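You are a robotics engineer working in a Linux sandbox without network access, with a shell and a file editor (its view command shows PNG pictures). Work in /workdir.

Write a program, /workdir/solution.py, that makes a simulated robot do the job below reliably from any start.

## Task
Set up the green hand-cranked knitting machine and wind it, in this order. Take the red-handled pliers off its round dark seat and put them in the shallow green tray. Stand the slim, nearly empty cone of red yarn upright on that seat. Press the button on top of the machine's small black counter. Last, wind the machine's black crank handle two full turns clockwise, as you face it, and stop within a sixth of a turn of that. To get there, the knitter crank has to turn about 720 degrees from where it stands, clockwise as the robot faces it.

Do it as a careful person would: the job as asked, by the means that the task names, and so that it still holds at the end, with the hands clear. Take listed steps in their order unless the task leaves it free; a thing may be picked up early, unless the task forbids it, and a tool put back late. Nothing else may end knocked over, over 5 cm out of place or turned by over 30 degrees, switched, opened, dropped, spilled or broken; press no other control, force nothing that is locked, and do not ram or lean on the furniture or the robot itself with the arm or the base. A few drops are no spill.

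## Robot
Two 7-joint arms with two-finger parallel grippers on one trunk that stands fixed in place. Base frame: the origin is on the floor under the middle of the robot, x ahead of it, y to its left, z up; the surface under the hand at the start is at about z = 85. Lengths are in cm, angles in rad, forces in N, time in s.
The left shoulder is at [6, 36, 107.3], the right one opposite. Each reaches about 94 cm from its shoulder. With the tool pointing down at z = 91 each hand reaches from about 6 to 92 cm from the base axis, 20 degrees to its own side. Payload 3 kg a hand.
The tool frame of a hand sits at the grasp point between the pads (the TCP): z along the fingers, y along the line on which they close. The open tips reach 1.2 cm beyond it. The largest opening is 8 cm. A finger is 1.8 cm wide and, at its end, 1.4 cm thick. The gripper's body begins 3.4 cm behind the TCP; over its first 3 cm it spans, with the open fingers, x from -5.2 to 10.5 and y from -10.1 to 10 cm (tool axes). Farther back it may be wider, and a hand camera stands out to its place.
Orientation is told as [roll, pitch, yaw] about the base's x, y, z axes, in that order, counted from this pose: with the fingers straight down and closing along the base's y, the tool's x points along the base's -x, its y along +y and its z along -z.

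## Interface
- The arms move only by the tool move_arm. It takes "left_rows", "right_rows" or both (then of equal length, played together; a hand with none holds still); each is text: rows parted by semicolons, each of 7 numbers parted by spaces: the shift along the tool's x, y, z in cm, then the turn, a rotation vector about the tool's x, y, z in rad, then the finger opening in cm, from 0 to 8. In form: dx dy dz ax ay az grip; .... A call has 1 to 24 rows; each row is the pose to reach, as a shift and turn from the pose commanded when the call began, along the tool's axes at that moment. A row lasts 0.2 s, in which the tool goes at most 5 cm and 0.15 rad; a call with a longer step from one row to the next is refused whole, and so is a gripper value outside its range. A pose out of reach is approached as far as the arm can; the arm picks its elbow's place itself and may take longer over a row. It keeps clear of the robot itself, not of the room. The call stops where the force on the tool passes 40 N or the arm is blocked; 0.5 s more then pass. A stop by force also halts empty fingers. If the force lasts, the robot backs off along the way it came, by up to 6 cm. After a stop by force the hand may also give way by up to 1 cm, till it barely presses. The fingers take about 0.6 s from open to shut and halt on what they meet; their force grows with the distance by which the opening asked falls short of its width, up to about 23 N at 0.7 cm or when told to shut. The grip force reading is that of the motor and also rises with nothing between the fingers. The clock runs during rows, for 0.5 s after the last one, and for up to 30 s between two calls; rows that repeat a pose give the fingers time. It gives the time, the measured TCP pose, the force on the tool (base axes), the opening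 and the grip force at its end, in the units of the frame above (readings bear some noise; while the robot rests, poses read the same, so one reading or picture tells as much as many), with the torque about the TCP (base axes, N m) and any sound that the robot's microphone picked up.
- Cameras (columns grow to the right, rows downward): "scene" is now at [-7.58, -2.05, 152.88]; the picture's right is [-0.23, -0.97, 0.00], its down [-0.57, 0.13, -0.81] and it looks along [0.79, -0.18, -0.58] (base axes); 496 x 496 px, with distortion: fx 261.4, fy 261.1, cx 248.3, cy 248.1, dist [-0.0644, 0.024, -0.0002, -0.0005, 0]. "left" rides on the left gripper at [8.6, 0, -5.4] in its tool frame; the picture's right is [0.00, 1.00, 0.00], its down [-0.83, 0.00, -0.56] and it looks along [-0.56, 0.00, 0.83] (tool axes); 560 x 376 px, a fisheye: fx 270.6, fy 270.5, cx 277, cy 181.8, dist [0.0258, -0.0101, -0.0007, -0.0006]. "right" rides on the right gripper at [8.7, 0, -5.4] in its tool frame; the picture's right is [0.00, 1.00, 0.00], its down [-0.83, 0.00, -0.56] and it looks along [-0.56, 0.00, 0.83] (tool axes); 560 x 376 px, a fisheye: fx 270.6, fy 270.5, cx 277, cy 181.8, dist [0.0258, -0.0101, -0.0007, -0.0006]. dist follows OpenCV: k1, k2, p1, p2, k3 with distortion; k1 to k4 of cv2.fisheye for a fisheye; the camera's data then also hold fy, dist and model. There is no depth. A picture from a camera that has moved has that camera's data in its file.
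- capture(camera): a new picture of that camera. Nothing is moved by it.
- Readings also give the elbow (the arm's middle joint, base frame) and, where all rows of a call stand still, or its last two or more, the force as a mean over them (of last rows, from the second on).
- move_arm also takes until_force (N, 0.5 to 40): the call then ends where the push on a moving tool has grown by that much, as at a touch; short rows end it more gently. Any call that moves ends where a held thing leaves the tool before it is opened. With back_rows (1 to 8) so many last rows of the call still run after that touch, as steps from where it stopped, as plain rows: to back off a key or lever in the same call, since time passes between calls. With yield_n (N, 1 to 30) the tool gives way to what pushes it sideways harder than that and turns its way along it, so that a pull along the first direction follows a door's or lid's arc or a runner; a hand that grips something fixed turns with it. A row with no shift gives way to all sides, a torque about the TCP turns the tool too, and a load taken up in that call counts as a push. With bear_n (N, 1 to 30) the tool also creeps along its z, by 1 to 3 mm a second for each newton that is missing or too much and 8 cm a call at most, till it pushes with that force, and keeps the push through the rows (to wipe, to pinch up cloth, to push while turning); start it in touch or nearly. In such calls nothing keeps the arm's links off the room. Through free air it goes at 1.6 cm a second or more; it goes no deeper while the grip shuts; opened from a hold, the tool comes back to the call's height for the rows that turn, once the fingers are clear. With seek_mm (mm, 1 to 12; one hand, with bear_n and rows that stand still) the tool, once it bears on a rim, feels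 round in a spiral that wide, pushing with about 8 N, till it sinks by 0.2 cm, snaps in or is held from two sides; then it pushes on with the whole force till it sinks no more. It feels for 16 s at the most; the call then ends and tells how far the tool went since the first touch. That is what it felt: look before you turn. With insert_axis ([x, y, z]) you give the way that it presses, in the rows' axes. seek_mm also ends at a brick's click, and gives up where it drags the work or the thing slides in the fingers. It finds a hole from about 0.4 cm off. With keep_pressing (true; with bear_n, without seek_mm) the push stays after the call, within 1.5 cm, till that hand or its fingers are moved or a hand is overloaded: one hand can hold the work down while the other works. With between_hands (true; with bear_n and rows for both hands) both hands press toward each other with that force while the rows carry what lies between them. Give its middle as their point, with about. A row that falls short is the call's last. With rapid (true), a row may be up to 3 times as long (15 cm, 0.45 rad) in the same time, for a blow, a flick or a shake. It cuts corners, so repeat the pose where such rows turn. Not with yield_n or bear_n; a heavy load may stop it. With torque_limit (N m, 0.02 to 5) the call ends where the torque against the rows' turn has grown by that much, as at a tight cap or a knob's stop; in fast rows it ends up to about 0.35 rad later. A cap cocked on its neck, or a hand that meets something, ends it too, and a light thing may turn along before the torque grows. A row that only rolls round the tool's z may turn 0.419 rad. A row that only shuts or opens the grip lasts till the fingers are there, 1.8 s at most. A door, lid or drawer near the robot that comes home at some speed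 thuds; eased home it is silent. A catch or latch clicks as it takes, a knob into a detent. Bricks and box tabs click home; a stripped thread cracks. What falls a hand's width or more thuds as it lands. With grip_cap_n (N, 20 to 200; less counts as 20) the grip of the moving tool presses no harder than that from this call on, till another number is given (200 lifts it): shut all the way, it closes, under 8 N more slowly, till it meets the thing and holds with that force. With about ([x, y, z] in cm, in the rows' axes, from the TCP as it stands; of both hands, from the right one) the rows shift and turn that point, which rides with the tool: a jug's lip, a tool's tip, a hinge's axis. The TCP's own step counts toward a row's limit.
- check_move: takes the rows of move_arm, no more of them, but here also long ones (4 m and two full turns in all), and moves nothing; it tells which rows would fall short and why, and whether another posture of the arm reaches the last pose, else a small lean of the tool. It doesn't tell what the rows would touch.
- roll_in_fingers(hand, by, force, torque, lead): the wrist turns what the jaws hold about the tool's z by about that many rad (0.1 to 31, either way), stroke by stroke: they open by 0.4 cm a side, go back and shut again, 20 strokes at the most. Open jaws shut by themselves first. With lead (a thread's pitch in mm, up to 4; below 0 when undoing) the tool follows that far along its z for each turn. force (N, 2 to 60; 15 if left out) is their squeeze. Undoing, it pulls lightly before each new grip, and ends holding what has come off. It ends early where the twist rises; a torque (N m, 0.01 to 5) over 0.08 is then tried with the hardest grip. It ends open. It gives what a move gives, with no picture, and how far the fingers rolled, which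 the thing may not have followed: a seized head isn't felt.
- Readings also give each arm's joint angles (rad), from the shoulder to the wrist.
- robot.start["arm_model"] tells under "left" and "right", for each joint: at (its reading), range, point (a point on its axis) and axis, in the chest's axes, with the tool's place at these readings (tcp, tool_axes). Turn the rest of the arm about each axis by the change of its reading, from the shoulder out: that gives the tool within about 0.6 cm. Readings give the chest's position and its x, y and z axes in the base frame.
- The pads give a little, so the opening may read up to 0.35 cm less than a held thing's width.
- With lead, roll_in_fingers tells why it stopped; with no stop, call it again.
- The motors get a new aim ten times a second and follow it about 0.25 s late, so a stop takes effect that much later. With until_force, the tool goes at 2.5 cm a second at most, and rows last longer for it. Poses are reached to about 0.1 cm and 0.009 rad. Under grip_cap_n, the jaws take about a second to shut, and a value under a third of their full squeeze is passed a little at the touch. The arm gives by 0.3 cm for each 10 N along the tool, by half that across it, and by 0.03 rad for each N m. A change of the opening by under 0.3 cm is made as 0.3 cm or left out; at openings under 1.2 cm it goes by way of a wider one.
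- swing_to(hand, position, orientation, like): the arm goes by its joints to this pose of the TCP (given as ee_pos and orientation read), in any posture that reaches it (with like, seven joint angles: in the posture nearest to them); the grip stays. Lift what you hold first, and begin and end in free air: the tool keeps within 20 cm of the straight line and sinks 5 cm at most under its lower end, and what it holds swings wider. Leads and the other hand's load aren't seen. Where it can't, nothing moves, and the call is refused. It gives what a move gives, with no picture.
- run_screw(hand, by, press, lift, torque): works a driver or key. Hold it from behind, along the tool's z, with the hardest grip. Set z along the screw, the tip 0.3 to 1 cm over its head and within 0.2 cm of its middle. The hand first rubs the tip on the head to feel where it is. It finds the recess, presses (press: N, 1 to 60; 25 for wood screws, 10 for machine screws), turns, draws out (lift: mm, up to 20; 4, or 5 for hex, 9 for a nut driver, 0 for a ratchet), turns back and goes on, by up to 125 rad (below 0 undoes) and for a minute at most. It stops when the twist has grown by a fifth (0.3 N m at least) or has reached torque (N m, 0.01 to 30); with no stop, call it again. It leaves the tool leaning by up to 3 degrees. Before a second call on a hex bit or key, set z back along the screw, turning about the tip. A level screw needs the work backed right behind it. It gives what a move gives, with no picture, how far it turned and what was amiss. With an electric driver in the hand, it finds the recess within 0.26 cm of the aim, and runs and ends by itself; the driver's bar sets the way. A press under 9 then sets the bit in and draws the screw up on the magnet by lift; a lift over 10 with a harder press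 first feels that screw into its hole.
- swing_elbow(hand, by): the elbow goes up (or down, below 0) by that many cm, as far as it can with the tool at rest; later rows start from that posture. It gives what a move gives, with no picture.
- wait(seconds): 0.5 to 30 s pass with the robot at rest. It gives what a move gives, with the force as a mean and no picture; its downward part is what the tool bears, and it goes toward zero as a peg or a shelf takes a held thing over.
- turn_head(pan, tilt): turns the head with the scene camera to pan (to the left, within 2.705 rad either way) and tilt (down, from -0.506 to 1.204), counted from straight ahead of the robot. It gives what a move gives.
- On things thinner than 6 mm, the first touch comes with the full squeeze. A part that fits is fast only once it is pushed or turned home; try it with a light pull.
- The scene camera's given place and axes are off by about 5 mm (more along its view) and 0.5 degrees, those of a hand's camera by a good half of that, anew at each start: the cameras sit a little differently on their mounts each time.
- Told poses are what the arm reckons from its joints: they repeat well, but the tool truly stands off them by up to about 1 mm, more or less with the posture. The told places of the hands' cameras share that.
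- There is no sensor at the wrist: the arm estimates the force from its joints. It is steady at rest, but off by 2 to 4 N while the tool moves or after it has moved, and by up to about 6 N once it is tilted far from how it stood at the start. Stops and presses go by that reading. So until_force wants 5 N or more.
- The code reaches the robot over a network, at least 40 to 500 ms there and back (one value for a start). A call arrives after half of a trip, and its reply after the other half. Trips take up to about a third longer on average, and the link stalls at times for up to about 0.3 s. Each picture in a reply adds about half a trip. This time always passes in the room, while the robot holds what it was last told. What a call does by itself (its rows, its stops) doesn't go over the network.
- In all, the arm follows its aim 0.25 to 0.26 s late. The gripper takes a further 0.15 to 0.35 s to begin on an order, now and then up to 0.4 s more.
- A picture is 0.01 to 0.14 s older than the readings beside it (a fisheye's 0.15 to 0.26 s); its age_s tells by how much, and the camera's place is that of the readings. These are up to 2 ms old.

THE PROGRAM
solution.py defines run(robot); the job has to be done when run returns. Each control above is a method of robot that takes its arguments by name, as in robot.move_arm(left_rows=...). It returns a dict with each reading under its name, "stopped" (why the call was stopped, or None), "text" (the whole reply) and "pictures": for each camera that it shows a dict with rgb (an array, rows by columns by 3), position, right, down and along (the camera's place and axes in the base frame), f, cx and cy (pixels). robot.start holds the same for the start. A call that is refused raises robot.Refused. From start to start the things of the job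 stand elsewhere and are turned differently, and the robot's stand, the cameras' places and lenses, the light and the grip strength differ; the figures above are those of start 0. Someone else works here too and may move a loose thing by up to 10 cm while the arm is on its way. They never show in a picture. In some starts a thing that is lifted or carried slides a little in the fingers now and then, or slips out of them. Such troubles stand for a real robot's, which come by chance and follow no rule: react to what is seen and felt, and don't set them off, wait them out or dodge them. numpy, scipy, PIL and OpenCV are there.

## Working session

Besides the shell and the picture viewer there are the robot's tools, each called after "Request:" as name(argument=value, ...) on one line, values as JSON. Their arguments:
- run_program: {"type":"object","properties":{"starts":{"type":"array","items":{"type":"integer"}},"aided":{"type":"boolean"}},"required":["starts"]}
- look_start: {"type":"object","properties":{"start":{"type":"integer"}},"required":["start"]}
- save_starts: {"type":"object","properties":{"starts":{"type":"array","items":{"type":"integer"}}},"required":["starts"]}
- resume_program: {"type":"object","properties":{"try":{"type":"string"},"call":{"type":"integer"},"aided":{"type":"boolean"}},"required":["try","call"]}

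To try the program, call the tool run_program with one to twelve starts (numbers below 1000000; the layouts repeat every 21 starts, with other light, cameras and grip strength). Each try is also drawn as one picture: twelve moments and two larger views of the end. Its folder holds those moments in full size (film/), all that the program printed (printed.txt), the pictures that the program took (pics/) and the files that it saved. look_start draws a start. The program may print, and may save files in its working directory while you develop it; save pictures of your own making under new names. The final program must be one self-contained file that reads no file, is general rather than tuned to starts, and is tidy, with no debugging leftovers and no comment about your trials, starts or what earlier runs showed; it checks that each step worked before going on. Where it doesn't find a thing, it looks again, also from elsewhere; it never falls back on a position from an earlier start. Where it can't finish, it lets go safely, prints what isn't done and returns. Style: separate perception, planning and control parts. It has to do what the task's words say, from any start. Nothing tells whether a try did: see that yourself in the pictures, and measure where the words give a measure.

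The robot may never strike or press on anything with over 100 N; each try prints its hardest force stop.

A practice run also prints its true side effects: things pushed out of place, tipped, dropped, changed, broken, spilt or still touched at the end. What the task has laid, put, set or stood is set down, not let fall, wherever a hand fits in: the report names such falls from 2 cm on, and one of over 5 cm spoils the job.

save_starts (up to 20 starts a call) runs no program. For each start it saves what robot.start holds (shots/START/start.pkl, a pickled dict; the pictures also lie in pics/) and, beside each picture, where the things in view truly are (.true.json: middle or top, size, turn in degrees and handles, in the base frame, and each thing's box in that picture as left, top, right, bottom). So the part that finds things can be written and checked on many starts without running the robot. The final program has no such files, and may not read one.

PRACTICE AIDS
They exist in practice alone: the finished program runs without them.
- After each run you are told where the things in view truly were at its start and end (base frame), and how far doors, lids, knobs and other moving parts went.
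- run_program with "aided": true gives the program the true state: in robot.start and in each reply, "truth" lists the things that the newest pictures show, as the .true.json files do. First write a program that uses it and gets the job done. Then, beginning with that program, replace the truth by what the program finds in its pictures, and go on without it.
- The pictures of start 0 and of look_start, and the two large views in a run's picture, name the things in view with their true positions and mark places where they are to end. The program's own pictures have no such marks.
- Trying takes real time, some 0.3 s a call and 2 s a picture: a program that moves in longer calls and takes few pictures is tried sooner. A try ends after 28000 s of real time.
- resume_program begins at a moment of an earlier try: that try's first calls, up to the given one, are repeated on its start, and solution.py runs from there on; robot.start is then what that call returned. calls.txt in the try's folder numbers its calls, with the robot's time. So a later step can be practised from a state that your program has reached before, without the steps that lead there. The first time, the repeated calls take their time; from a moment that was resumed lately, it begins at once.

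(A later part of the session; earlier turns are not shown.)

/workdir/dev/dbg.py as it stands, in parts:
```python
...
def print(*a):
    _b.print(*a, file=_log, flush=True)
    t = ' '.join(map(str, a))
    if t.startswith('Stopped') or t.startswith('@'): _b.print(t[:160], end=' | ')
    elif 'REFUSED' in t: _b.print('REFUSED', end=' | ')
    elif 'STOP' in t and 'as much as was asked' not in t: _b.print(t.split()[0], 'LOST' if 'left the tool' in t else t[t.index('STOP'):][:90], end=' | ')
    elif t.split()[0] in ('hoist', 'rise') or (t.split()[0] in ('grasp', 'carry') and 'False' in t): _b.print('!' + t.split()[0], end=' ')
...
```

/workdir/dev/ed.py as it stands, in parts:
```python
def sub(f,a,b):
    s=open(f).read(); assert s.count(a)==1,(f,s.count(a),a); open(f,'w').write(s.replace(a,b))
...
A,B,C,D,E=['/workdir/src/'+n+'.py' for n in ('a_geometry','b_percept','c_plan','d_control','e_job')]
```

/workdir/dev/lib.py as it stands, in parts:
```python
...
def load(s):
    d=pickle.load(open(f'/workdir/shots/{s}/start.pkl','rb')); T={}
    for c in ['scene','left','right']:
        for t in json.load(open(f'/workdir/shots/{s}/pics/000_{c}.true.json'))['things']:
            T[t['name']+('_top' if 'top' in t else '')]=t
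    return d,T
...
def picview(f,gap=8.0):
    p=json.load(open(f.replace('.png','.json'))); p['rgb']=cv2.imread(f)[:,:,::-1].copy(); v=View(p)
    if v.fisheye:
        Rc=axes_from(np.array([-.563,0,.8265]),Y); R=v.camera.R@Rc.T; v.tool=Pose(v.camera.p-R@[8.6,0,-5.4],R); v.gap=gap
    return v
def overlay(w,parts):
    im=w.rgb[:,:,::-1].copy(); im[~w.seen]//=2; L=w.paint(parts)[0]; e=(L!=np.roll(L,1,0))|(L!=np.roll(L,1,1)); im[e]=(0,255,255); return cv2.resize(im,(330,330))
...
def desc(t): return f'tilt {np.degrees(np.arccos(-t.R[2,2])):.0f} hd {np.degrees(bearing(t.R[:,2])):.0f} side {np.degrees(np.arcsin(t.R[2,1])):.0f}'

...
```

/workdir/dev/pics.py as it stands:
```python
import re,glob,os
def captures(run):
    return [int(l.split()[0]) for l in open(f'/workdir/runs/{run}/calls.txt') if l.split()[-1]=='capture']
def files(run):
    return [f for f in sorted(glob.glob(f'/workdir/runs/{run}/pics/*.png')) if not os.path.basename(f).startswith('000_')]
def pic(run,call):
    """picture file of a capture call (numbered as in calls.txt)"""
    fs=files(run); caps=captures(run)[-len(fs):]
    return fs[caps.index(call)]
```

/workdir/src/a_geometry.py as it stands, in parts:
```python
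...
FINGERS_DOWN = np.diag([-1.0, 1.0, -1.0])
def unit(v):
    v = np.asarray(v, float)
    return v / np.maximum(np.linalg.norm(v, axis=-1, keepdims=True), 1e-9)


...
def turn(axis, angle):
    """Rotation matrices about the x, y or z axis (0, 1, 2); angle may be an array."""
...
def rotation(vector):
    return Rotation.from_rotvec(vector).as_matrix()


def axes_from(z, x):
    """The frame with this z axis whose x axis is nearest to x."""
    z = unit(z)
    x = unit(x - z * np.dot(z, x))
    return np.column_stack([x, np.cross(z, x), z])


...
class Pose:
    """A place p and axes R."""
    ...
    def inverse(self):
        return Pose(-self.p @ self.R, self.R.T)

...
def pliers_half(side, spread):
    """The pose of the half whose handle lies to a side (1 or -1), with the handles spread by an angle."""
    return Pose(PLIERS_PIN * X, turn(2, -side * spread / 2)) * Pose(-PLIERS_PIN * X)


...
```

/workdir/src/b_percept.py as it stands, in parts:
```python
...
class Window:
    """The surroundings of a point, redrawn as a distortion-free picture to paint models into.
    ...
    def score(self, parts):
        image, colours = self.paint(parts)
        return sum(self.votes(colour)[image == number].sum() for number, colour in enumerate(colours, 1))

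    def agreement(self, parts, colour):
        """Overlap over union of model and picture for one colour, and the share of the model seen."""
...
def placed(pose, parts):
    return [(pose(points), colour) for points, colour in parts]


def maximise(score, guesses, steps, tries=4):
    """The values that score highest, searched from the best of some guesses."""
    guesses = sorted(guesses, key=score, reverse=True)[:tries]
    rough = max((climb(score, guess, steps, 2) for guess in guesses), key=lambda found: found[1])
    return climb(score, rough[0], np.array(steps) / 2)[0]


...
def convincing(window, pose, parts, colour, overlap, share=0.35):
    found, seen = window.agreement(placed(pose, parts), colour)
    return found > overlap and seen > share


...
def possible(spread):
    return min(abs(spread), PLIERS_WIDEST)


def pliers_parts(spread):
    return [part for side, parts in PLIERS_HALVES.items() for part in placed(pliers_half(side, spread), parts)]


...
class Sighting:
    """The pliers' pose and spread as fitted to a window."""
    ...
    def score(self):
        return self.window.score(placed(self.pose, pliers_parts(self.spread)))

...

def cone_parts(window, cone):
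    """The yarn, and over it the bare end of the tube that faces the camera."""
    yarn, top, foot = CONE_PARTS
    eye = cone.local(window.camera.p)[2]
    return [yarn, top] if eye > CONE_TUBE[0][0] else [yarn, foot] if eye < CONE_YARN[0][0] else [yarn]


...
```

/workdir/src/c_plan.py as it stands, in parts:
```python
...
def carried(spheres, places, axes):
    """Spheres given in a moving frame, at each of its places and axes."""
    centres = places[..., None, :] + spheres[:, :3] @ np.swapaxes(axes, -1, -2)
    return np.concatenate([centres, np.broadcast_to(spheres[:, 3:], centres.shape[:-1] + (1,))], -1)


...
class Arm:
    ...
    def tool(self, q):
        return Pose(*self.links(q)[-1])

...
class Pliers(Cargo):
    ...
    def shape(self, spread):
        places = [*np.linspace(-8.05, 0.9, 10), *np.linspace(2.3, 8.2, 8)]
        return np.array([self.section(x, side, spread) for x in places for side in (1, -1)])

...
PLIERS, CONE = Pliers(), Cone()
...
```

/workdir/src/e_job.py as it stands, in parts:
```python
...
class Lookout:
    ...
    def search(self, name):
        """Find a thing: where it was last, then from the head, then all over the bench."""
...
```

View /tmp/show.png

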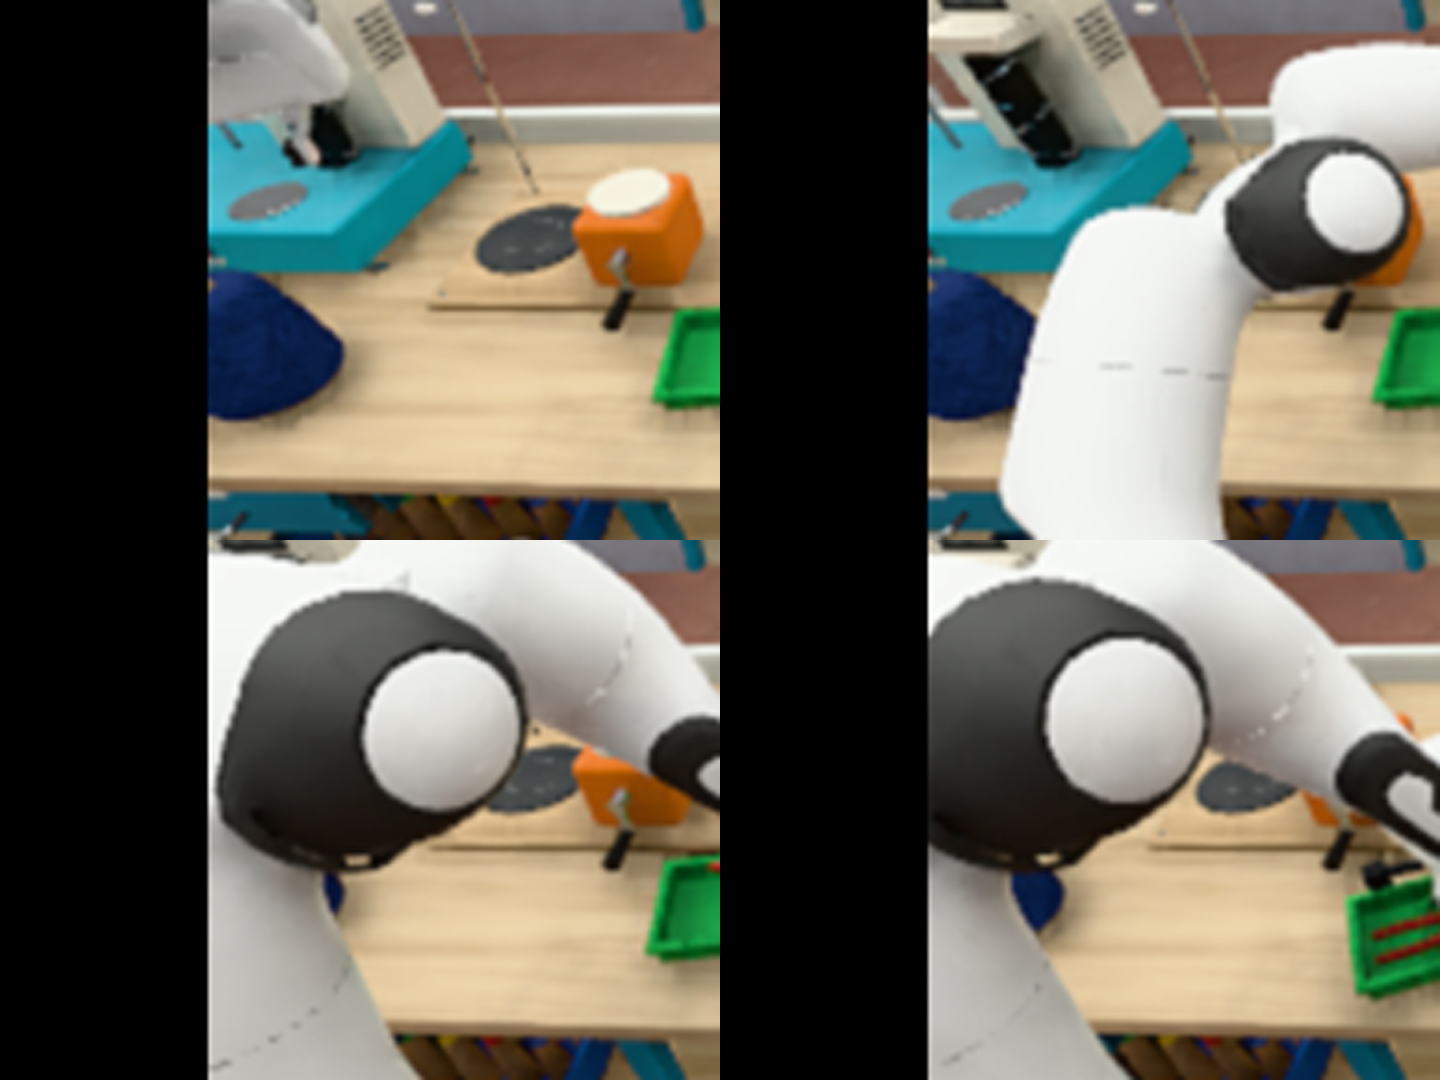

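```bash
cd /workdir && python - <<'P'
import cv2,glob,numpy as np
fs=sorted(glob.glob('runs/055_start184/film/*'))
ims=[cv2.imread(f) for f in fs]
def crop(i): return cv2.resize(i[150:250,215:335],(720,600),interpolation=cv2.INTER_CUBIC)
cv2.imwrite('/tmp/show.png',np.hstack([crop(ims[3]),crop(ims[4])]))
P
cat dev/lib.py; grep -n "capture" runs/053_start16/log.txt | tail -4; sed -n '/#3[3-9]/p;/#4[0-9]/p' runs/053_start16/log.txt | cut -c1-200
```

```text
import glob,pickle,json,sys,time
import numpy as np
np.set_printoptions(precision=2,suppress=True,linewidth=200)
for _f in sorted(glob.glob('/workdir/src/*.py')): exec(compile(open(_f).read(),_f,'exec'))
def load(s):
    d=pickle.load(open(f'/workdir/shots/{s}/start.pkl','rb')); T={}
    for c in ['scene','left','right']:
        for t in json.load(open(f'/workdir/shots/{s}/pics/000_{c}.true.json'))['things']:
            T[t['name']+('_top' if 'top' in t else '')]=t
    return d,T
def tool_of(d,h): return Pose(d[h+'_ee_pos'],Rotation.from_euler('xyz',d[h+'_orientation']).as_matrix()@FINGERS_DOWN)
def views(d): return {c:View(p,None if c=='scene' else tool_of(d,c)) for c,p in d['pictures'].items()}
def true_poses(T):
    m=Pose([*T['knitter supply seat_top']['top'][:2],85]); t=T['passed sample tray_top']; tray=Pose.flat(*t['top'][:2],85,np.radians(t['yaw']))
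    c=Pose([*T['nearly empty cone']['centre'][:2],85]); p=T['pliers']; pl=Pose.flat(*p['centre'],np.radians(p['yaw']))*Pose([0,.75,0])
    return m,tray,c,pl
def picview(f,gap=8.0):
    p=json.load(open(f.replace('.png','.json'))); p['rgb']=cv2.imread(f)[:,:,::-1].copy(); v=View(p)
    if v.fisheye:
        Rc=axes_from(np.array([-.563,0,.8265]),Y); R=v.camera.R@Rc.T; v.tool=Pose(v.camera.p-R@[8.6,0,-5.4],R); v.gap=gap
    return v
def overlay(w,parts):
    im=w.rgb[:,:,::-1].copy(); im[~w.seen]//=2; L=w.paint(parts)[0]; e=(L!=np.roll(L,1,0))|(L!=np.roll(L,1,1)); im[e]=(0,255,255); return cv2.resize(im,(330,330))
def setup(s):
    d,T=load(s); m,tray,c,pl=true_poses(T); pl.p[2]=87.9
    sc=Scene(m,tray,c,pl,0.0,0.0); arms={h:Arm(h,d['arm_model'][h],d['chest position']) for h in HANDS}
    P={h:Planner(arms[h],PARKED.copy(),sc,arms[o].spheres(PARKED,HAND_SPHERES)) for h,o in (HANDS,HANDS[::-1])}
    return sc,P
def desc(t): return f'tilt {np.degrees(np.arccos(-t.R[2,2])):.0f} hd {np.degrees(bearing(t.R[:,2])):.0f} side {np.degrees(np.arcsin(t.R[2,1])):.0f}'

def tilted_cone(x, y, z, yaw, tilt): return Pose((x, y, z), turn(2, yaw) @ turn(1, tilt)) * Pose(-CONE_HEIGHT / 2 * Z)
53:   #31 capture left
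56:   #33 capture left
65:   #40 capture left
77:   #47 capture left
   #33 capture left
   #34 move_arm l n=12 t=65.1 p=[83.5, -0.66, 88.6] o=[0.003, 0.417, 2.379] F=[0.0, 1.0, 0.0] gap=8.0/0.0
   #35 move_arm l n=11 t=68.0 p=[83.52, -0.63, 88.6] o=[-0.003, 0.424, 2.377] F=[-0.2, 0.5, 0.3] gap=4.94/27.8
   #36 move_arm l n=2 t=69.0 p=[83.52, -0.63, 88.6] o=[-0.002, 0.424, 2.377] F=[-0.2, 0.5, 0.3] gap=4.9/42.3
   #37 move_arm l n=3 t=70.5 p=[83.5, -0.61, 91.74] o=[-0.002, 0.424, 2.377] F=[0.1, 0.5, -3.0] gap=4.9/42.4
   #38 move_arm l n=24 t=75.9 p=[57.69, 22.25, 91.78] o=[0.0, 0.417, -1.817] F=[-1.8, 0.6, -1.9] gap=4.9/42.0
   #39 move_arm l n=4 t=77.4 p=[53.42, 26.08, 91.81] o=[0.002, 0.422, -1.463] F=[-1.3, 0.8, -1.2] gap=4.86/40.2
   #40 capture left
   #41 move_arm l n=5 t=79.9 p=[53.47, 26.15, 87.72] o=[0.002, 0.422, -1.464] F=[-2.6, 0.5, -2.5] gap=4.86/40.7
   #42 move_arm l n=23 t=82.2 p=[53.44, 26.11, 87.11] o=[0.0, 0.422, -1.463] F=[-3.2, 0.5, -4.3] gap=4.86/40.2 STOP stopped in row 9 (left hand): the force on the tool changed by as much as was asked;
   #43 move_arm l n=17 t=83.4 p=[53.44, 26.13, 87.12] o=[0.0, 0.422, -1.463] F=[-2.7, 0.2, -2.9] gap=4.86/40.4 STOP stopped in row 3 (left hand): the force on the tool changed by as much as was asked;
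   #44 move_arm l n=2 t=84.8 p=[53.45, 26.13, 87.12] o=[0.0, 0.422, -1.463] F=[-2.9, 0.0, -1.2] gap=6.36/0.0
   #45 move_arm l n=6 t=86.6 p=[53.72, 23.74, 98.55] o=[-0.007, 0.42, -1.469] F=[-1.2, 0.0, -1.6] gap=6.36/0.0
   #46 move_arm l n=2 t=88.0 p=[53.73, 23.74, 98.54] o=[-0.007, 0.421, -1.468] F=[-1.1, 0.1, -1.5] gap=7.96/0.0
   #47 capture left
```

View /tmp/show.png

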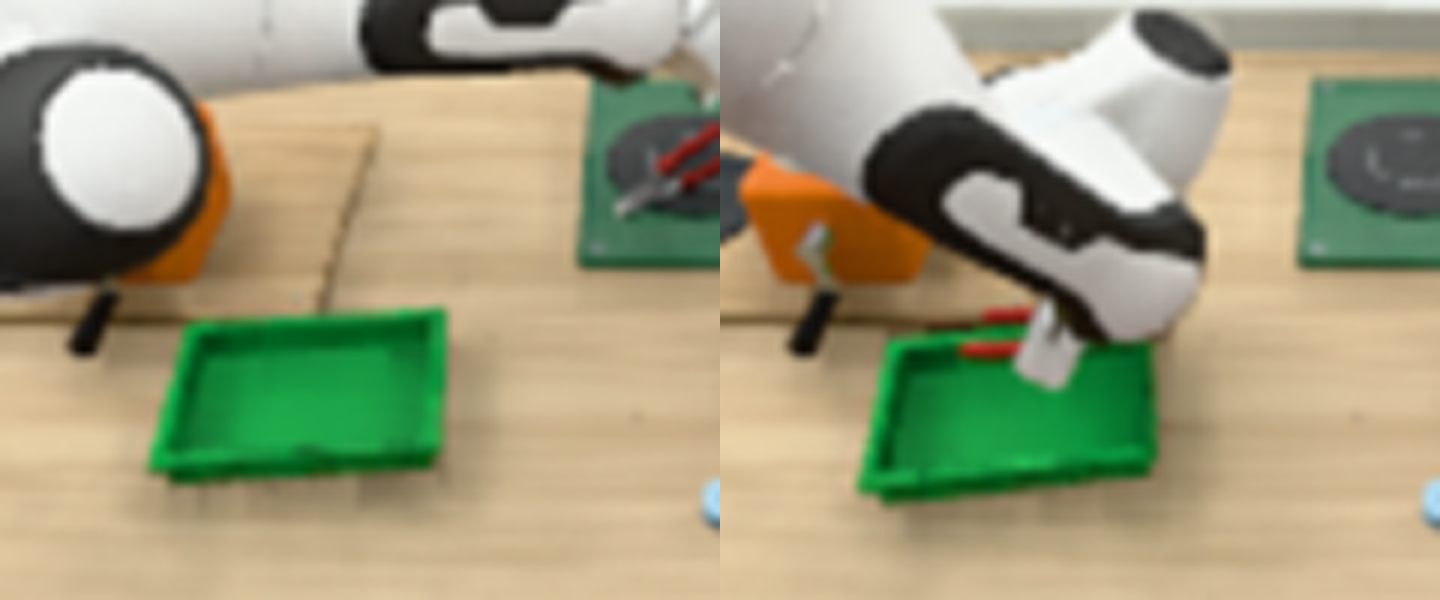

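```bash
cd /workdir && cat > dev/held.py <<'P'
exec(open('/workdir/dev/lib.py').read()); sys.path.insert(0,'/workdir/dev')
Y=np.eye(3)[1]
from pics import pic
def fit_held(v, guess, spread=0.0):
    w=Window(v, guess(-2*X), 11, size=320)
    parts=pliers_parts(spread)
    def pose_of(x,z,pitch,roll,yaw,y): return Pose(guess.p+guess.R@(x,y,z), guess.R@rotation((roll,pitch,yaw)))
    vals=maximise(lambda a:w.score(placed(pose_of(*a),parts)),[(0,0,p,0,0,0) for p in np.arange(-.6,.61,.1)],(.3,.3,.06,.06,.03,.1))
    pose=pose_of(*vals)
    return vals,pose,w,parts
if __name__=='__main__':
    ims=[]
    for a in sys.argv[1:]:
        run,c=a.split(':')
        v=picview(pic(run,int(c)),4.9); t=v.tool
        ax=unit(np.cross(t.R[:,1],Z)); ax*= -np.sign(ax@t.R[:,0])
        g=Pose(t.p+0.7*t.R[:,2],axes_from(Z,ax))*Pose(-0.2*X)
        vals,pose,w,parts=fit_held(v,g)
        sh=carried(PLIERS.shape(0),pose.p,pose.R)
        print(a,t.p,desc(t),vals,'low',(sh[:,2]-sh[:,3]).min().round(2),w.agreement(placed(pose,parts),'red'))
        ims.append(np.vstack([cv2.resize(v.rgb[:,:,::-1],(490,330))[:,80:410],overlay(w,placed(pose,parts))]))
    cv2.imwrite('/tmp/show.png',np.hstack(ims))
P
python dev/held.py 053_start16:40 055_start184:40 055_start184:42 055_start184:45
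```

```text
053_start16:40 [53.48 26.03 91.86] tilt 24 hd 96 side -0 [0.04 0.04 0.02 0.02 0.   0.11] low 90.33 (np.float64(0.8821438337435056), np.float64(0.9470927187008905))
055_start184:40 [53.78 25.89 91.73] tilt 24 hd 97 side -0 [ 0.04 -0.82 -0.11  0.    0.    0.03] low 88.75 (np.float64(0.856794425087108), np.float64(0.9745791824115424))
055_start184:42 [ 53.76  25.88 101.99] tilt 24 hd 97 side -0 [ 0.04 -0.79 -0.09 -0.    0.    0.01] low 99.16 (np.float64(0.8832644628099173), np.float64(0.9740566037735849))
055_start184:45 [49.1  28.23 91.77] tilt 24 hd 114 side 0 [ 0.   -0.91 -0.1   0.01  0.    0.  ] low 88.78 (np.float64(0.8556557945870923), np.float64(0.9781420765027322))
```

View /tmp/show.png

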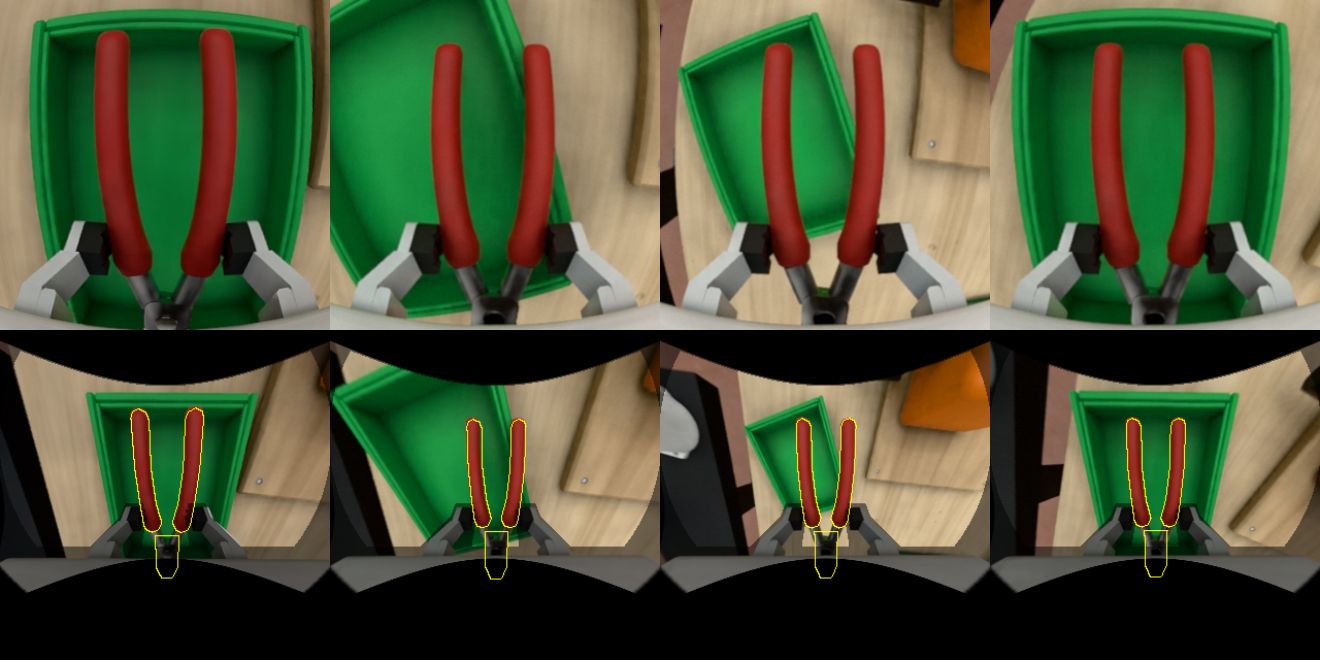

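```bash
cd /workdir && cat dev/pics.py; cat dev/ed.py; cat > dev/inhand.py <<'P'
# list in-hand pictures of the pliers in aided logs
import re,glob,sys,pickle
sys.path.insert(0,'/workdir/dev')
from pics import pic
out=[]
for f in sorted(glob.glob('/workdir/runs/*/log.txt')):
    run=f.split('/')[-2]
    if int(run[:3])<36: continue
    L=open(f).read().split('\n'); last=None; grip=None; name=None
    for i,l in enumerate(L):
        if l.startswith('best_plan') and 'grip [' in l: grip=re.search(r"grip \[(.*?)\] op (\S+) w ([\d.]+)",l).groups()
        if l.startswith('grasp'): name=l.split()[2]
        if l.startswith('spot pliers'): sp=l.split()[-1]
        m=re.match(r'\s+#(\d+) \w+ [lr] n=.*p=(\[.*?\]) o=(\[.*?\]).*gap=([-\d.]+)/([-\d.]+)',l)
        if m: last=m.groups()
        m=re.match(r'\s+#(\d+) capture (left|right)',l)
        if m and last and name=='pliers' and float(last[4])>8 and float(last[3])>0.6:
            tr=[x.strip() for x in L[i+1:i+4] if 'true pliers' in x]
            try: out.append(dict(run=run,call=int(m[1]),file=pic(run,int(m[1])),p=eval(last[1]),o=eval(last[2]),gap=float(last[3]),grip=grip,true=tr[:1],spread=sp))
            except Exception as e: pass
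pickle.dump(out,open('/tmp/inhand.pkl','wb')); print(len(out))
for o in out:
    if abs(o['gap']-4.9)>0.25 or not o['true'] or int(o['true'][0].split()[-1].replace('None','0'))>3: print(o['run'],o['call'],o['p'][2],o['gap'],o['grip'],o['spread'],o['true'])
P
python dev/inhand.py
```

```text
import re,glob,os
def captures(run):
    return [int(l.split()[0]) for l in open(f'/workdir/runs/{run}/calls.txt') if l.split()[-1]=='capture']
def files(run):
    return [f for f in sorted(glob.glob(f'/workdir/runs/{run}/pics/*.png')) if not os.path.basename(f).startswith('000_')]
def pic(run,call):
    """picture file of a capture call (numbered as in calls.txt)"""
    fs=files(run); caps=captures(run)[-len(fs):]
    return fs[caps.index(call)]
def sub(f,a,b):
    s=open(f).read(); assert s.count(a)==1,(f,s.count(a),a); open(f,'w').write(s.replace(a,b))
def between(f,a,b,new):
    s=open(f).read(); i=s.index(a); j=s.index(b,i) if b else len(s); open(f,'w').write(s[:i]+new+s[j:])
A,B,C,D,E=['/workdir/src/'+n+'.py' for n in ('a_geometry','b_percept','c_plan','d_control','e_job')]
118
040_start13 108 96.71 4.75 ('0.27 0.05 1.3 ', '8.0', '4.9') 0.09 ['true pliers [43.5, 33.9, 95.5] -88.0 11']
040_start13 254 95.91 4.7 ('0.2 0.  0.5', '8.0', '4.9') 0.00 ['true pliers [44.7, 32.0, 95.3] -95.0 13']
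040_start16 79 103.29 1.3 ('-5.49 -2.1   0.1 ', '2.6', '1.3') 0.08 ['true pliers [52.1, 27.3, 104.1] -112.0 21']
040_start16 154 96.8 4.81 ('-0.02 -0.05  1.38', '8.0', '4.9') 0.08 ['true pliers [54.2, 26.3, 96.1] -58.0 8']
040_start16 191 103.57 1.33 ('-5.3   2.88  0.5 ', '4.5', '1.3') 0.17 ['true pliers [54.1, 25.6, 99.2] -55.0 54']
040_start6 66 104.04 1.33 ('-5.46 -2.23  1.13', '4.5', '1.3') 0.08 ['true pliers [48.7, 16.6, 102.5] 62.0 52']
040_start6 108 96.0 4.86 ('0.13 0.05 0.5 ', '8.0', '4.9') 0.00 ['true pliers [49.3, 14.3, 95.5] 66.0 5']
040_start6 159 103.47 1.31 ('-3.01  2.19  0.55', '4.6', '1.4') 0.08 ['true pliers [50.3, 15.1, 101.7] 98.0 12']
040_start6 235 91.56 4.82 ('0.27 0.   0.65', '8.0', '4.9') 0.01 ['true pliers [47.4, 16.1, 90.9] -54.0 179']
040_start8 77 103.21 1.29 ('-5.5   2.09 -0.4 ', '2.6', '1.3') 0.04 ['true pliers [44.2, -0.1, 102.9] -26.0 1']
040_start8 164 96.74 4.62 (' 0.55 -0.04  1.35', '6.2', '4.9') 0.02 ['true pliers [45.2, 1.0, 95.3] -25.0 10']
040_start8 202 96.09 4.75 ('0.27 0.05 0.5 ', '8.0', '4.9') 0.02 ['true pliers [44.9, 1.2, 95.6] -23.0 4']
040_start8 242 103.58 1.32 ('-5.5  -2.12  0.66', '2.6', '1.3') 0.01 ['true pliers [43.9, 1.3, 103.6] -77.0 19']
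043_start129 72 91.76 4.68 ('0.61 0.   0.76', '8.0', '4.9') 0.02 ['true pliers [72.7, 49.1, 90.7] -178.0 10']
043_start3 97 95.75 4.82 ('0.13 0.   0.15', '8.0', '4.9') 0.03 ['true pliers [73.7, 49.0, 95.1] 28.0 6']
044_start129 37 97.71 1.49 ('-0.38  3.14  0.83', '4.7', '1.5') 0.51 ['true pliers [71.4, 49.7, 97.1] 173.0 7']
044_start129 117 96.05 4.75 (' 0.13 -0.05  0.44', '6.3', '4.9') 0.07 ['true pliers [73.1, 49.9, 96.8] 154.0 5']
044_start16 84 97.54 1.27 ('-5.49 -2.11  0.6 ', '2.6', '1.3') 0.02 ['true pliers [52.0, 26.7, 96.6] -111.0 5']
044_start16 108 95.76 4.74 (' 0.13  0.   -0.35', '8.0', '4.9') 0.55 ['true pliers [52.0, 26.4, 95.0] -107.0 20']
044_start20 41 91.85 4.9 (' 0.2  -0.05  0.95', '8.0', '4.9') 0.52 ['true pliers [59.0, 14.9, 91.1] -147.0 12']
044_start24 42 97.73 1.68 ('-0.42  3.09  0.83', '4.7', '1.5') 0.55 ['true pliers [73.6, 47.8, 97.2] -9.0 8']
044_start3 38 97.8 1.32 ('-2.31  3.75  0.83', '4.6', '1.4') 0.52 ['true pliers [71.3, 49.8, 97.2] 168.0 8']
044_start41 54 91.93 4.79 (' 0.2  -0.05  0.95', '8.0', '4.9') 0.00 ['true pliers [58.3, 14.4, 91.2] -31.0 7']
044_start45 128 104.34 1.39 ('-2.71  1.93  1.28', '4.6', '1.4') 0.01 ['true pliers [71.3, 49.6, 101.4] -127.0 25']
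044_start45 170 99.3 1.34 ('-1.   1.8 -0.4', '4.7', '1.5') 0.00 ['true pliers [73.2, 46.5, 97.2] -157.0 86']
045_start108 52 91.72 4.78 ('0.35 0.   0.7 ', '8.0', '4.9') 0.00 ['true pliers [72.9, 50.3, 91.4] 153.0 8']
045_start129 58 91.51 4.82 ('0.27 0.   0.65', '8.0', '4.9') 0.05 ['true pliers [72.6, 50.0, 91.1] 155.0 5']
045_start18 41 91.79 4.86 ('0.35 0.   0.7 ', '8.0', '4.9') 0.45 ['true pliers [46.9, 26.3, 90.7] -141.0 12']
045_start3 78 91.88 4.88 ('0.27 0.05 1.  ', '8.0', '4.9') 0.03 ['true pliers [72.6, 50.4, 91.2] 153.0 7']
045_start39 48 91.69 4.81 ('0.35 0.   0.7 ', '8.0', '4.9') 0.46 ['true pliers [47.2, 26.1, 90.6] -136.0 12']
045_start60 41 91.62 4.67 ('0.35 0.   0.7 ', '8.0', '4.9') 0.47 ['true pliers [47.1, 26.4, 90.4] -137.0 18']
045_start66 57 91.67 4.78 ('0.27 0.   0.65', '8.0', '4.9') 0.04 ['true pliers [72.5, 50.4, 91.4] 154.0 9']
048_start151 35 91.62 4.8 ('0.2 0.  0.6', '8.0', '4.9') 0.00 ['true pliers [34.9, -7.5, 90.8] 78.0 6']
048_start151 37 101.99 4.8 ('0.2 0.  0.6', '8.0', '4.9') 0.00 ['true pliers [34.9, -7.6, 101.2] 78.0 6']
048_start151 40 91.57 4.8 ('0.2 0.  0.6', '8.0', '4.9') 0.00 ['true pliers [34.5, -7.4, 90.7] 79.0 6']
049_start151 104 103.22 1.38 ('-2.95  2.39  0.15', '4.6', '1.4') 0.12 ['true pliers [35.5, -6.5, 99.2] 69.0 55']
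049_start151 144 103.42 1.35 ('-2.78 -1.99  0.23', '2.7', '1.4') 0.02 ['true pliers [32.0, -6.5, 103.5] 67.0 5']
050_start12 73 95.81 4.99 ('0.2 0.  0.1', '8.0', '4.9') 0.00 ['true pliers [39.4, 37.1, 94.3] -167.0 36']
050_start12 112 95.7 4.88 ('0.2 0.  0.1', '8.0', '4.9') 0.00 ['true pliers [38.8, 35.5, 94.7] -112.0 4']
050_start12 150 95.64 4.81 (' 0.2  0.  -0.4', '8.0', '4.9') 0.00 ['true pliers [38.8, 36.2, 94.8] -110.0 4']
050_start2 68 102.02 4.83 ('0.2 0.  0.6', '8.0', '4.9') 0.02 ['true pliers [49.9, 65.2, 101.1] 17.0 18']
050_start2 117 101.94 4.86 ('0.35 0.   0.7 ', '8.0', '4.9') 0.49 ['true pliers [50.9, 77.7, 101.0] -157.0 19']
050_start2 120 97.67 4.86 ('0.35 0.   0.7 ', '8.0', '4.9') 0.49 ['true pliers [51.4, 77.4, 96.7] -158.0 18']
050_start2 124 102.04 4.86 ('0.35 0.   0.7 ', '8.0', '4.9') 0.49 ['true pliers [51.3, 77.3, 101.0] -158.0 19']
050_start2 127 97.61 4.86 ('0.35 0.   0.7 ', '8.0', '4.9') 0.49 ['true pliers [51.3, 77.2, 96.6] -158.0 19']
050_start2 131 102.01 4.86 ('0.35 0.   0.7 ', '8.0', '4.9') 0.49 ['true pliers [51.2, 77.3, 101.0] -158.0 18']
050_start2 134 97.7 4.86 ('0.35 0.   0.7 ', '8.0', '4.9') 0.49 ['true pliers [51.2, 77.2, 96.7] -158.0 18']
050_start2 138 101.99 4.86 ('0.35 0.   0.7 ', '8.0', '4.9') 0.49 ['true pliers [51.4, 77.2, 101.0] -158.0 18']
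050_start2 141 97.59 4.86 ('0.35 0.   0.7 ', '8.0', '4.9') 0.49 ['true pliers [51.2, 77.3, 96.6] -157.0 18']
050_start2 145 101.98 4.86 ('0.35 0.   0.7 ', '8.0', '4.9') 0.49 ['true pliers [51.1, 77.2, 101.0] -157.0 18']
050_start2 148 97.64 4.86 ('0.35 0.   0.7 ', '8.0', '4.9') 0.49 ['true pliers [51.3, 77.2, 96.7] -157.0 18']
050_start2 152 101.95 4.86 ('0.35 0.   0.7 ', '8.0', '4.9') 0.49 ['true pliers [51.3, 77.3, 101.0] -157.0 18']
050_start2 214 95.84 4.58 ('0.35 0.   0.2 ', '7.6', '4.9') 0.37 ['true pliers [52.1, 68.8, 96.3] -153.0 23']
050_start4 119 96.0 4.82 ('0.27 0.   0.55', '8.0', '4.9') 0.00 ['true pliers [13.7, -15.3, 95.4] 27.0 5']
050_start4 121 101.98 4.82 ('0.27 0.   0.55', '8.0', '4.9') 0.00 ['true pliers [13.7, -15.3, 101.4] 27.0 5']
050_start4 123 110.0 4.82 ('0.27 0.   0.55', '8.0', '4.9') 0.00 ['true pliers [13.6, -15.2, 109.4] 27.0 4']
050_start4 126 95.89 4.82 ('0.27 0.   0.55', '8.0', '4.9') 0.00 ['true pliers [15.0, -13.4, 95.3] 22.0 4']
050_start4 128 102.1 4.82 ('0.27 0.   0.55', '8.0', '4.9') 0.00 ['true pliers [15.0, -13.3, 101.5] 22.0 4']
050_start4 131 95.9 4.82 ('0.27 0.   0.55', '8.0', '4.9') 0.00 ['true pliers [14.0, -13.1, 95.3] -28.0 4']
050_start4 133 97.94 4.82 ('0.27 0.   0.55', '8.0', '4.9') 0.00 ['true pliers [14.0, -13.1, 97.4] -28.0 4']
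050_start4 135 97.94 4.82 ('0.27 0.   0.55', '8.0', '4.9') 0.00 []
050_start4 142 95.96 4.82 ('0.27 0.   0.55', '8.0', '4.9') 0.00 ['true pliers [14.2, -13.8, 95.4] -1.0 4']
050_start4 144 99.25 4.82 ('0.27 0.   0.55', '8.0', '4.9') 0.00 ['true pliers [14.2, -13.8, 98.7] -1.0 4']
050_start4 146 99.22 4.82 ('0.27 0.   0.55', '8.0', '4.9') 0.00 []
050_start4 153 95.99 4.82 ('0.27 0.   0.55', '8.0', '4.9') 0.00 ['true pliers [14.2, -13.8, 95.4] 0.0 4']
050_start4 155 99.99 4.82 ('0.27 0.   0.55', '8.0', '4.9') 0.00 ['true pliers [14.2, -13.8, 99.4] 0.0 4']
050_start4 158 95.88 4.82 ('0.27 0.   0.55', '8.0', '4.9') 0.00 ['true pliers [14.2, -14.5, 95.3] -1.0 4']
050_start4 160 95.91 4.82 ('0.27 0.   0.55', '8.0', '4.9') 0.00 []
050_start4 162 95.91 4.82 ('0.27 0.   0.55', '8.0', '4.9') 0.00 []
052_start12 157 95.97 4.79 ('0.35 0.   0.6 ', '8.0', '4.9') 0.00 ['true pliers [41.3, 35.7, 95.2] 12.0 4']
052_start4 155 95.87 4.76 ('0.2 0.  0.5', '8.0', '4.9') 0.01 ['true pliers [34.0, -7.9, 95.3] 21.0 5']
052_start9 128 95.65 4.93 ('0.2 0.  0.1', '8.0', '4.9') 0.00 ['true pliers [35.8, 30.1, 94.6] -104.0 4']
052_start9 175 91.61 4.86 ('0.2 0.  0.6', '8.0', '4.9') 0.01 ['true pliers [37.7, 30.5, 90.7] 20.0 5']
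053_start18 41 91.59 4.86 ('0.35 0.   0.7 ', '8.0', '4.9') 0.44 ['true pliers [46.9, 26.5, 90.5] -138.0 12']
053_start3 56 91.57 4.95 ('0.2 0.  0.6', '8.0', '4.9') 0.19 ['true pliers [72.8, 50.4, 91.2] 149.0 8']
```

```bash
cd /workdir && cp -r src old/src_054 && python - <<'P'
exec(open('dev/ed.py').read())
sub(B,'''def cone_parts(window, cone):''','''def find_held_pliers(view, guess, spread):
    """A sighting of the pliers between the fingers, where they may have slid or swung from a guess, or None."""
    pinch = Pose(view.tool(0.7 * Z), guess.R)
    window, lying = Window(view, guess(-2 * X), 11, size=320), pinch.inverse() * guess

    def sighting(values):
        x, y, z, roll, pitch, yaw, opened = values
        pose = pinch * Pose((x, y, z), turn(1, pitch) @ turn(2, yaw) @ turn(0, roll)) * lying
        return Sighting(window, pose, possible(opened))

    guesses = [(0, 0, z, roll, pitch, 0, spread) for z in (0, -0.7) for pitch in np.arange(-1.2, 1.3, 0.15)
               for roll in np.arange(-1.2, 1.3, 0.4)]
    found = sighting(maximise(lambda values: sighting(values).score(), guesses, (0.3, 0.15, 0.3, 0.1, 0.08, 0.04, 0.04)))
    return found if convincing(window, found.pose, pliers_parts(found.spread), "red", 0.0, 0.0) else None


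def cone_parts(window, cone):''')
P
cat > dev/held2.py <<'P'
exec(open('/workdir/dev/lib.py').read())
Y=np.eye(3)[1]
import re
recs=[r for r in pickle.load(open('/tmp/inhand.pkl','rb')) if r['true']]
seen=set(); ims=[]; E=[]
for r in recs:
    key=(r['run'],r['grip'])
    if key in seen: continue
    seen.add(key)
    v=picview(r['file'],r['gap']); t=v.tool=Pose(r['p'],Rotation.from_euler('xyz',r['o']).as_matrix()@FINGERS_DOWN)
    m=re.match(r'true pliers (\[.*\]) (\S+) (\S+)',r['true'][0]); c=np.array(eval(m[1])); yaw=np.radians(float(m[2])); tilt=eval(m[3]) or 0
    ax=unit(np.cross(t.R[:,1],Z)); ax*=np.sign(ax@turn(2,yaw)@X)
    R=axes_from(Z,ax); g=Pose(t.p-R@np.array(r['grip'][0].split(),float),R)
    sp=0.0 if float(r['grip'][2])>3 else float(r['spread'])
    t0=time.process_time(); s=find_held_pliers(v,g,sp); dt=time.process_time()-t0
    over='H' if ax@t.R[:,0]<0 else 'J'
    if s is None: print(r['run'],r['call'],over,r['gap'],'none true tilt',tilt); continue
    ft=np.degrees(np.arccos(s.pose.R[2,2])); ag=s.window.agreement(placed(s.pose,pliers_parts(s.spread)),'red')
    cc=(s.pose*pliers_half(-1,s.spread))((0,-.75,0))
    low=lambda p,sp:(lambda a:(a[:,2]-a[:,3]).min())(carried(PLIERS.shape(sp),p.p,p.R))
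    bad=abs(ft-tilt)>4 or abs(cc[2]-c[2])>0.45
    E.append((over,bad))
    if bad or len(sys.argv)>1:
        print(r['run'],r['call'],over,r['gap'],f'tilt {tilt} fit {ft:.0f} err',cc-c,f'drop {low(g,sp)-low(s.pose,s.spread):.1f} ag {ag[0]:.2f} {ag[1]:.2f} {dt:.1f}s')
        ims.append(overlay(s.window,placed(s.pose,pliers_parts(s.spread))))
import collections; print(collections.Counter(E))
ims=[cv2.resize(i,(260,260)) for i in ims[:24]]
while len(ims)%6: ims.append(ims[0]*0)
cv2.imwrite('/tmp/show.png',np.vstack([np.hstack(ims[i:i+6]) for i in range(0,len(ims),6)]))
P
python dev/held2.py
```

```text
040_start13 67 J 4.9 tilt 1 fit 13 err [-0.49  0.56  0.14] drop 0.8 ag 0.66 0.46 0.3s
040_start13 108 H 4.75 tilt 11 fit 6 err [0.22 0.12 0.29] drop 0.1 ag 0.86 0.96 0.4s
040_start16 79 H 1.3 tilt 21 fit 82 err [-0.76 -0.05  0.92] drop 6.1 ag 0.97 0.47 0.2s
040_start16 116 J 4.8 tilt 0 fit 10 err [-0.46 -0.06  0.11] drop 0.5 ag 0.67 0.57 0.3s
040_start16 154 H 4.81 tilt 8 fit 10 err [ 0.14  0.58 -0.72] drop 0.8 ag 0.79 0.98 0.3s
040_start16 191 H 1.33 tilt 54 fit 46 err [0.36 0.41 0.97] drop 5.3 ag 0.84 0.70 0.2s
040_start6 26 J 4.86 tilt 1 fit 24 err [-0.02 -0.94 -0.48] drop 3.5 ag 0.39 0.76 0.3s
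040_start6 66 J 1.33 tilt 52 fit 79 err [ 0.25 -0.99 -2.27] drop 5.5 ag 0.86 0.87 0.3s
040_start6 108 J 4.86 tilt 5 fit 13 err [ 0.16 -0.12 -0.44] drop 0.7 ag 0.77 0.65 0.3s
040_start6 159 H 1.31 tilt 12 fit 79 err [-3.77  0.76  3.48] drop 0.5 ag 0.92 0.44 0.3s
040_start6 235 H 4.82 tilt 179 fit 1 err [-1.1  -0.85 -0.09] drop 0.1 ag 0.88 0.96 0.3s
040_start8 39 J 4.92 tilt 1 fit 19 err [-0.19  0.12 -0.85] drop 1.1 ag 0.62 0.82 0.3s
040_start8 164 H 4.62 tilt 10 fit 5 err [ 0.4  -0.21 -0.56] drop 1.1 ag 0.87 0.96 0.3s
040_start8 242 J 1.32 tilt 19 fit 13 err [-0.28  0.25 -0.29] drop -0.1 ag 0.89 0.91 0.3s
043_start18 39 J 4.93 tilt 2 fit 16 err [-0.26  0.06 -0.27] drop 0.5 ag 0.80 0.54 0.3s
044_start129 37 J 1.49 tilt 7 fit 71 err [-1.17 -0.73  4.7 ] drop 0.1 ag 0.41 0.09 0.3s
044_start129 117 J 4.75 tilt 5 fit 10 err [-0.25  0.16 -0.58] drop 0.5 ag 0.45 0.58 0.3s
044_start16 84 J 1.27 tilt 5 fit 70 err [-0.61  0.7  -2.71] drop 5.8 ag 0.87 0.84 0.3s
044_start18 66 J 4.93 tilt 3 fit 14 err [-0.5   0.09  0.34] drop 0.4 ag 0.77 0.56 0.3s
044_start20 41 H 4.9 tilt 12 fit 2 err [-0.29  0.12 -0.19] drop 0.0 ag 0.87 0.94 0.4s
044_start24 42 H 1.68 tilt 8 fit 67 err [1.53 0.33 3.4 ] drop 1.3 ag 0.85 0.33 0.4s
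044_start3 38 J 1.32 tilt 8 fit 23 err [ 0.78  0.64 -0.83] drop 0.9 ag 0.72 0.78 0.3s
044_start3 62 J 4.88 tilt 1 fit 8 err [0.09 0.13 0.28] drop 0.3 ag 0.71 0.40 0.2s
044_start39 40 J 4.92 tilt 1 fit 14 err [-0.13 -0.2   0.09] drop 0.6 ag 0.85 0.46 0.3s
044_start41 54 H 4.79 tilt 7 fit 12 err [ 0.44 -0.03 -0.56] drop 0.9 ag 0.89 0.97 0.3s
044_start45 128 H 1.39 tilt 25 fit 96 err [ 2.03 -4.44  0.47] drop 6.6 ag 0.98 0.71 0.3s
044_start45 170 J 1.34 tilt 86 fit 95 err [3.37 1.34 3.2 ] drop 7.5 ag 0.76 0.35 0.3s
045_start108 52 J 4.78 tilt 8 fit 53 err [ 2.27 -0.6  -0.82] drop 5.3 ag 0.30 0.90 0.3s
045_start129 58 J 4.82 tilt 5 fit 18 err [-0.37 -0.07  0.5 ] drop 0.2 ag 0.71 0.65 0.3s
045_start18 41 J 4.86 tilt 12 fit 18 err [0.49 0.84 0.46] drop 1.2 ag 0.53 0.70 0.4s
045_start39 48 J 4.81 tilt 12 fit 29 err [ 0.41  0.49 -0.75] drop 2.2 ag 0.47 0.93 0.3s
045_start45 58 H 4.89 tilt 2 fit 5 err [-0.25  0.14  0.52] drop 0.3 ag 0.87 0.94 0.3s
045_start60 41 J 4.67 tilt 18 fit 22 err [0.47 0.53 0.83] drop 2.2 ag 0.60 0.69 0.3s
045_start66 57 J 4.78 tilt 9 fit 26 err [ 0.68 -0.23 -0.35] drop 3.5 ag 0.37 0.64 0.3s
048_start151 35 H 4.8 tilt 6 fit 4 err [-0.1   0.47 -0.53] drop 0.8 ag 0.88 0.98 0.2s
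049_start151 104 J 1.38 tilt 55 fit 78 err [-3.72 -1.27 -0.32] drop 7.0 ag 0.74 0.60 0.3s
049_start151 144 H 1.35 tilt 5 fit 81 err [ 0.78  0.01 -1.93] drop 5.1 ag 0.95 0.83 0.3s
050_start12 73 J 4.99 tilt 36 fit 53 err [-0.11  0.2   0.39] drop 7.1 ag 0.86 0.45 0.2s
050_start12 150 H 4.81 tilt 4 fit 0 err [-0.17 -0.25  0.47] drop 0.8 ag 0.85 0.96 0.3s
050_start2 27 J 4.86 tilt 1 fit 10 err [ 0.09 -0.25  0.39] drop 0.1 ag 0.61 0.66 0.3s
050_start2 113 J 4.9 tilt 1 fit 114 err [0.29 0.41 0.9 ] drop 5.8 ag 0.55 0.07 0.3s
050_start4 35 H 4.8 tilt 1 fit 2 err [ 0.06  0.44 -0.47] drop 0.6 ag 0.89 0.97 0.3s
050_start4 119 J 4.82 tilt 5 fit 23 err [ 0.39 -0.14  0.83] drop 1.9 ag 0.71 0.43 0.3s
050_start6 46 J 4.83 tilt 1 fit 21 err [ 0.41 -0.1   1.29] drop 1.2 ag 0.62 0.34 0.3s
050_start6 103 J 4.85 tilt 1 fit 7 err [ 0.23 -0.12  0.12] drop 0.4 ag 0.66 0.63 0.2s
050_start6 141 J 4.93 tilt 2 fit 11 err [ 0.24 -0.12  0.07] drop 0.5 ag 0.78 0.38 0.3s
052_start12 30 H 4.82 tilt 1 fit 1 err [ 0.03 -0.2  -0.65] drop 0.6 ag 0.89 0.97 0.2s
052_start12 77 H 4.82 tilt 1 fit 6 err [-0.06 -0.36 -0.5 ] drop 0.8 ag 0.88 0.97 0.3s
052_start12 157 H 4.79 tilt 4 fit 8 err [ 0.2   0.29 -0.48] drop 1.2 ag 0.89 0.97 0.3s
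052_start2 26 J 4.83 tilt 1 fit 26 err [ 0.06 -0.07  0.95] drop 2.2 ag 0.63 0.47 0.3s
052_start2 65 J 4.86 tilt 1 fit 17 err [ 0.24 -0.08  0.37] drop 0.5 ag 0.66 0.75 0.3s
052_start4 35 H 4.78 tilt 1 fit 0 err [-0.    0.46 -0.5 ] drop 0.6 ag 0.89 0.97 0.2s
052_start9 128 J 4.93 tilt 4 fit 9 err [-0.05  0.65 -0.1 ] drop 1.8 ag 0.75 0.73 0.3s
053_start18 41 J 4.86 tilt 12 fit 31 err [0.02 0.61 1.18] drop 2.9 ag 0.47 0.39 0.3s
053_start3 56 J 4.95 tilt 8 fit 88 err [ 1.81 -0.41  0.17] drop 7.1 ag 0.70 0.17 0.3s
Counter({('J', np.True_): 35, ('H', np.True_): 20, ('H', np.False_): 15, ('J', np.False_): 5})
```

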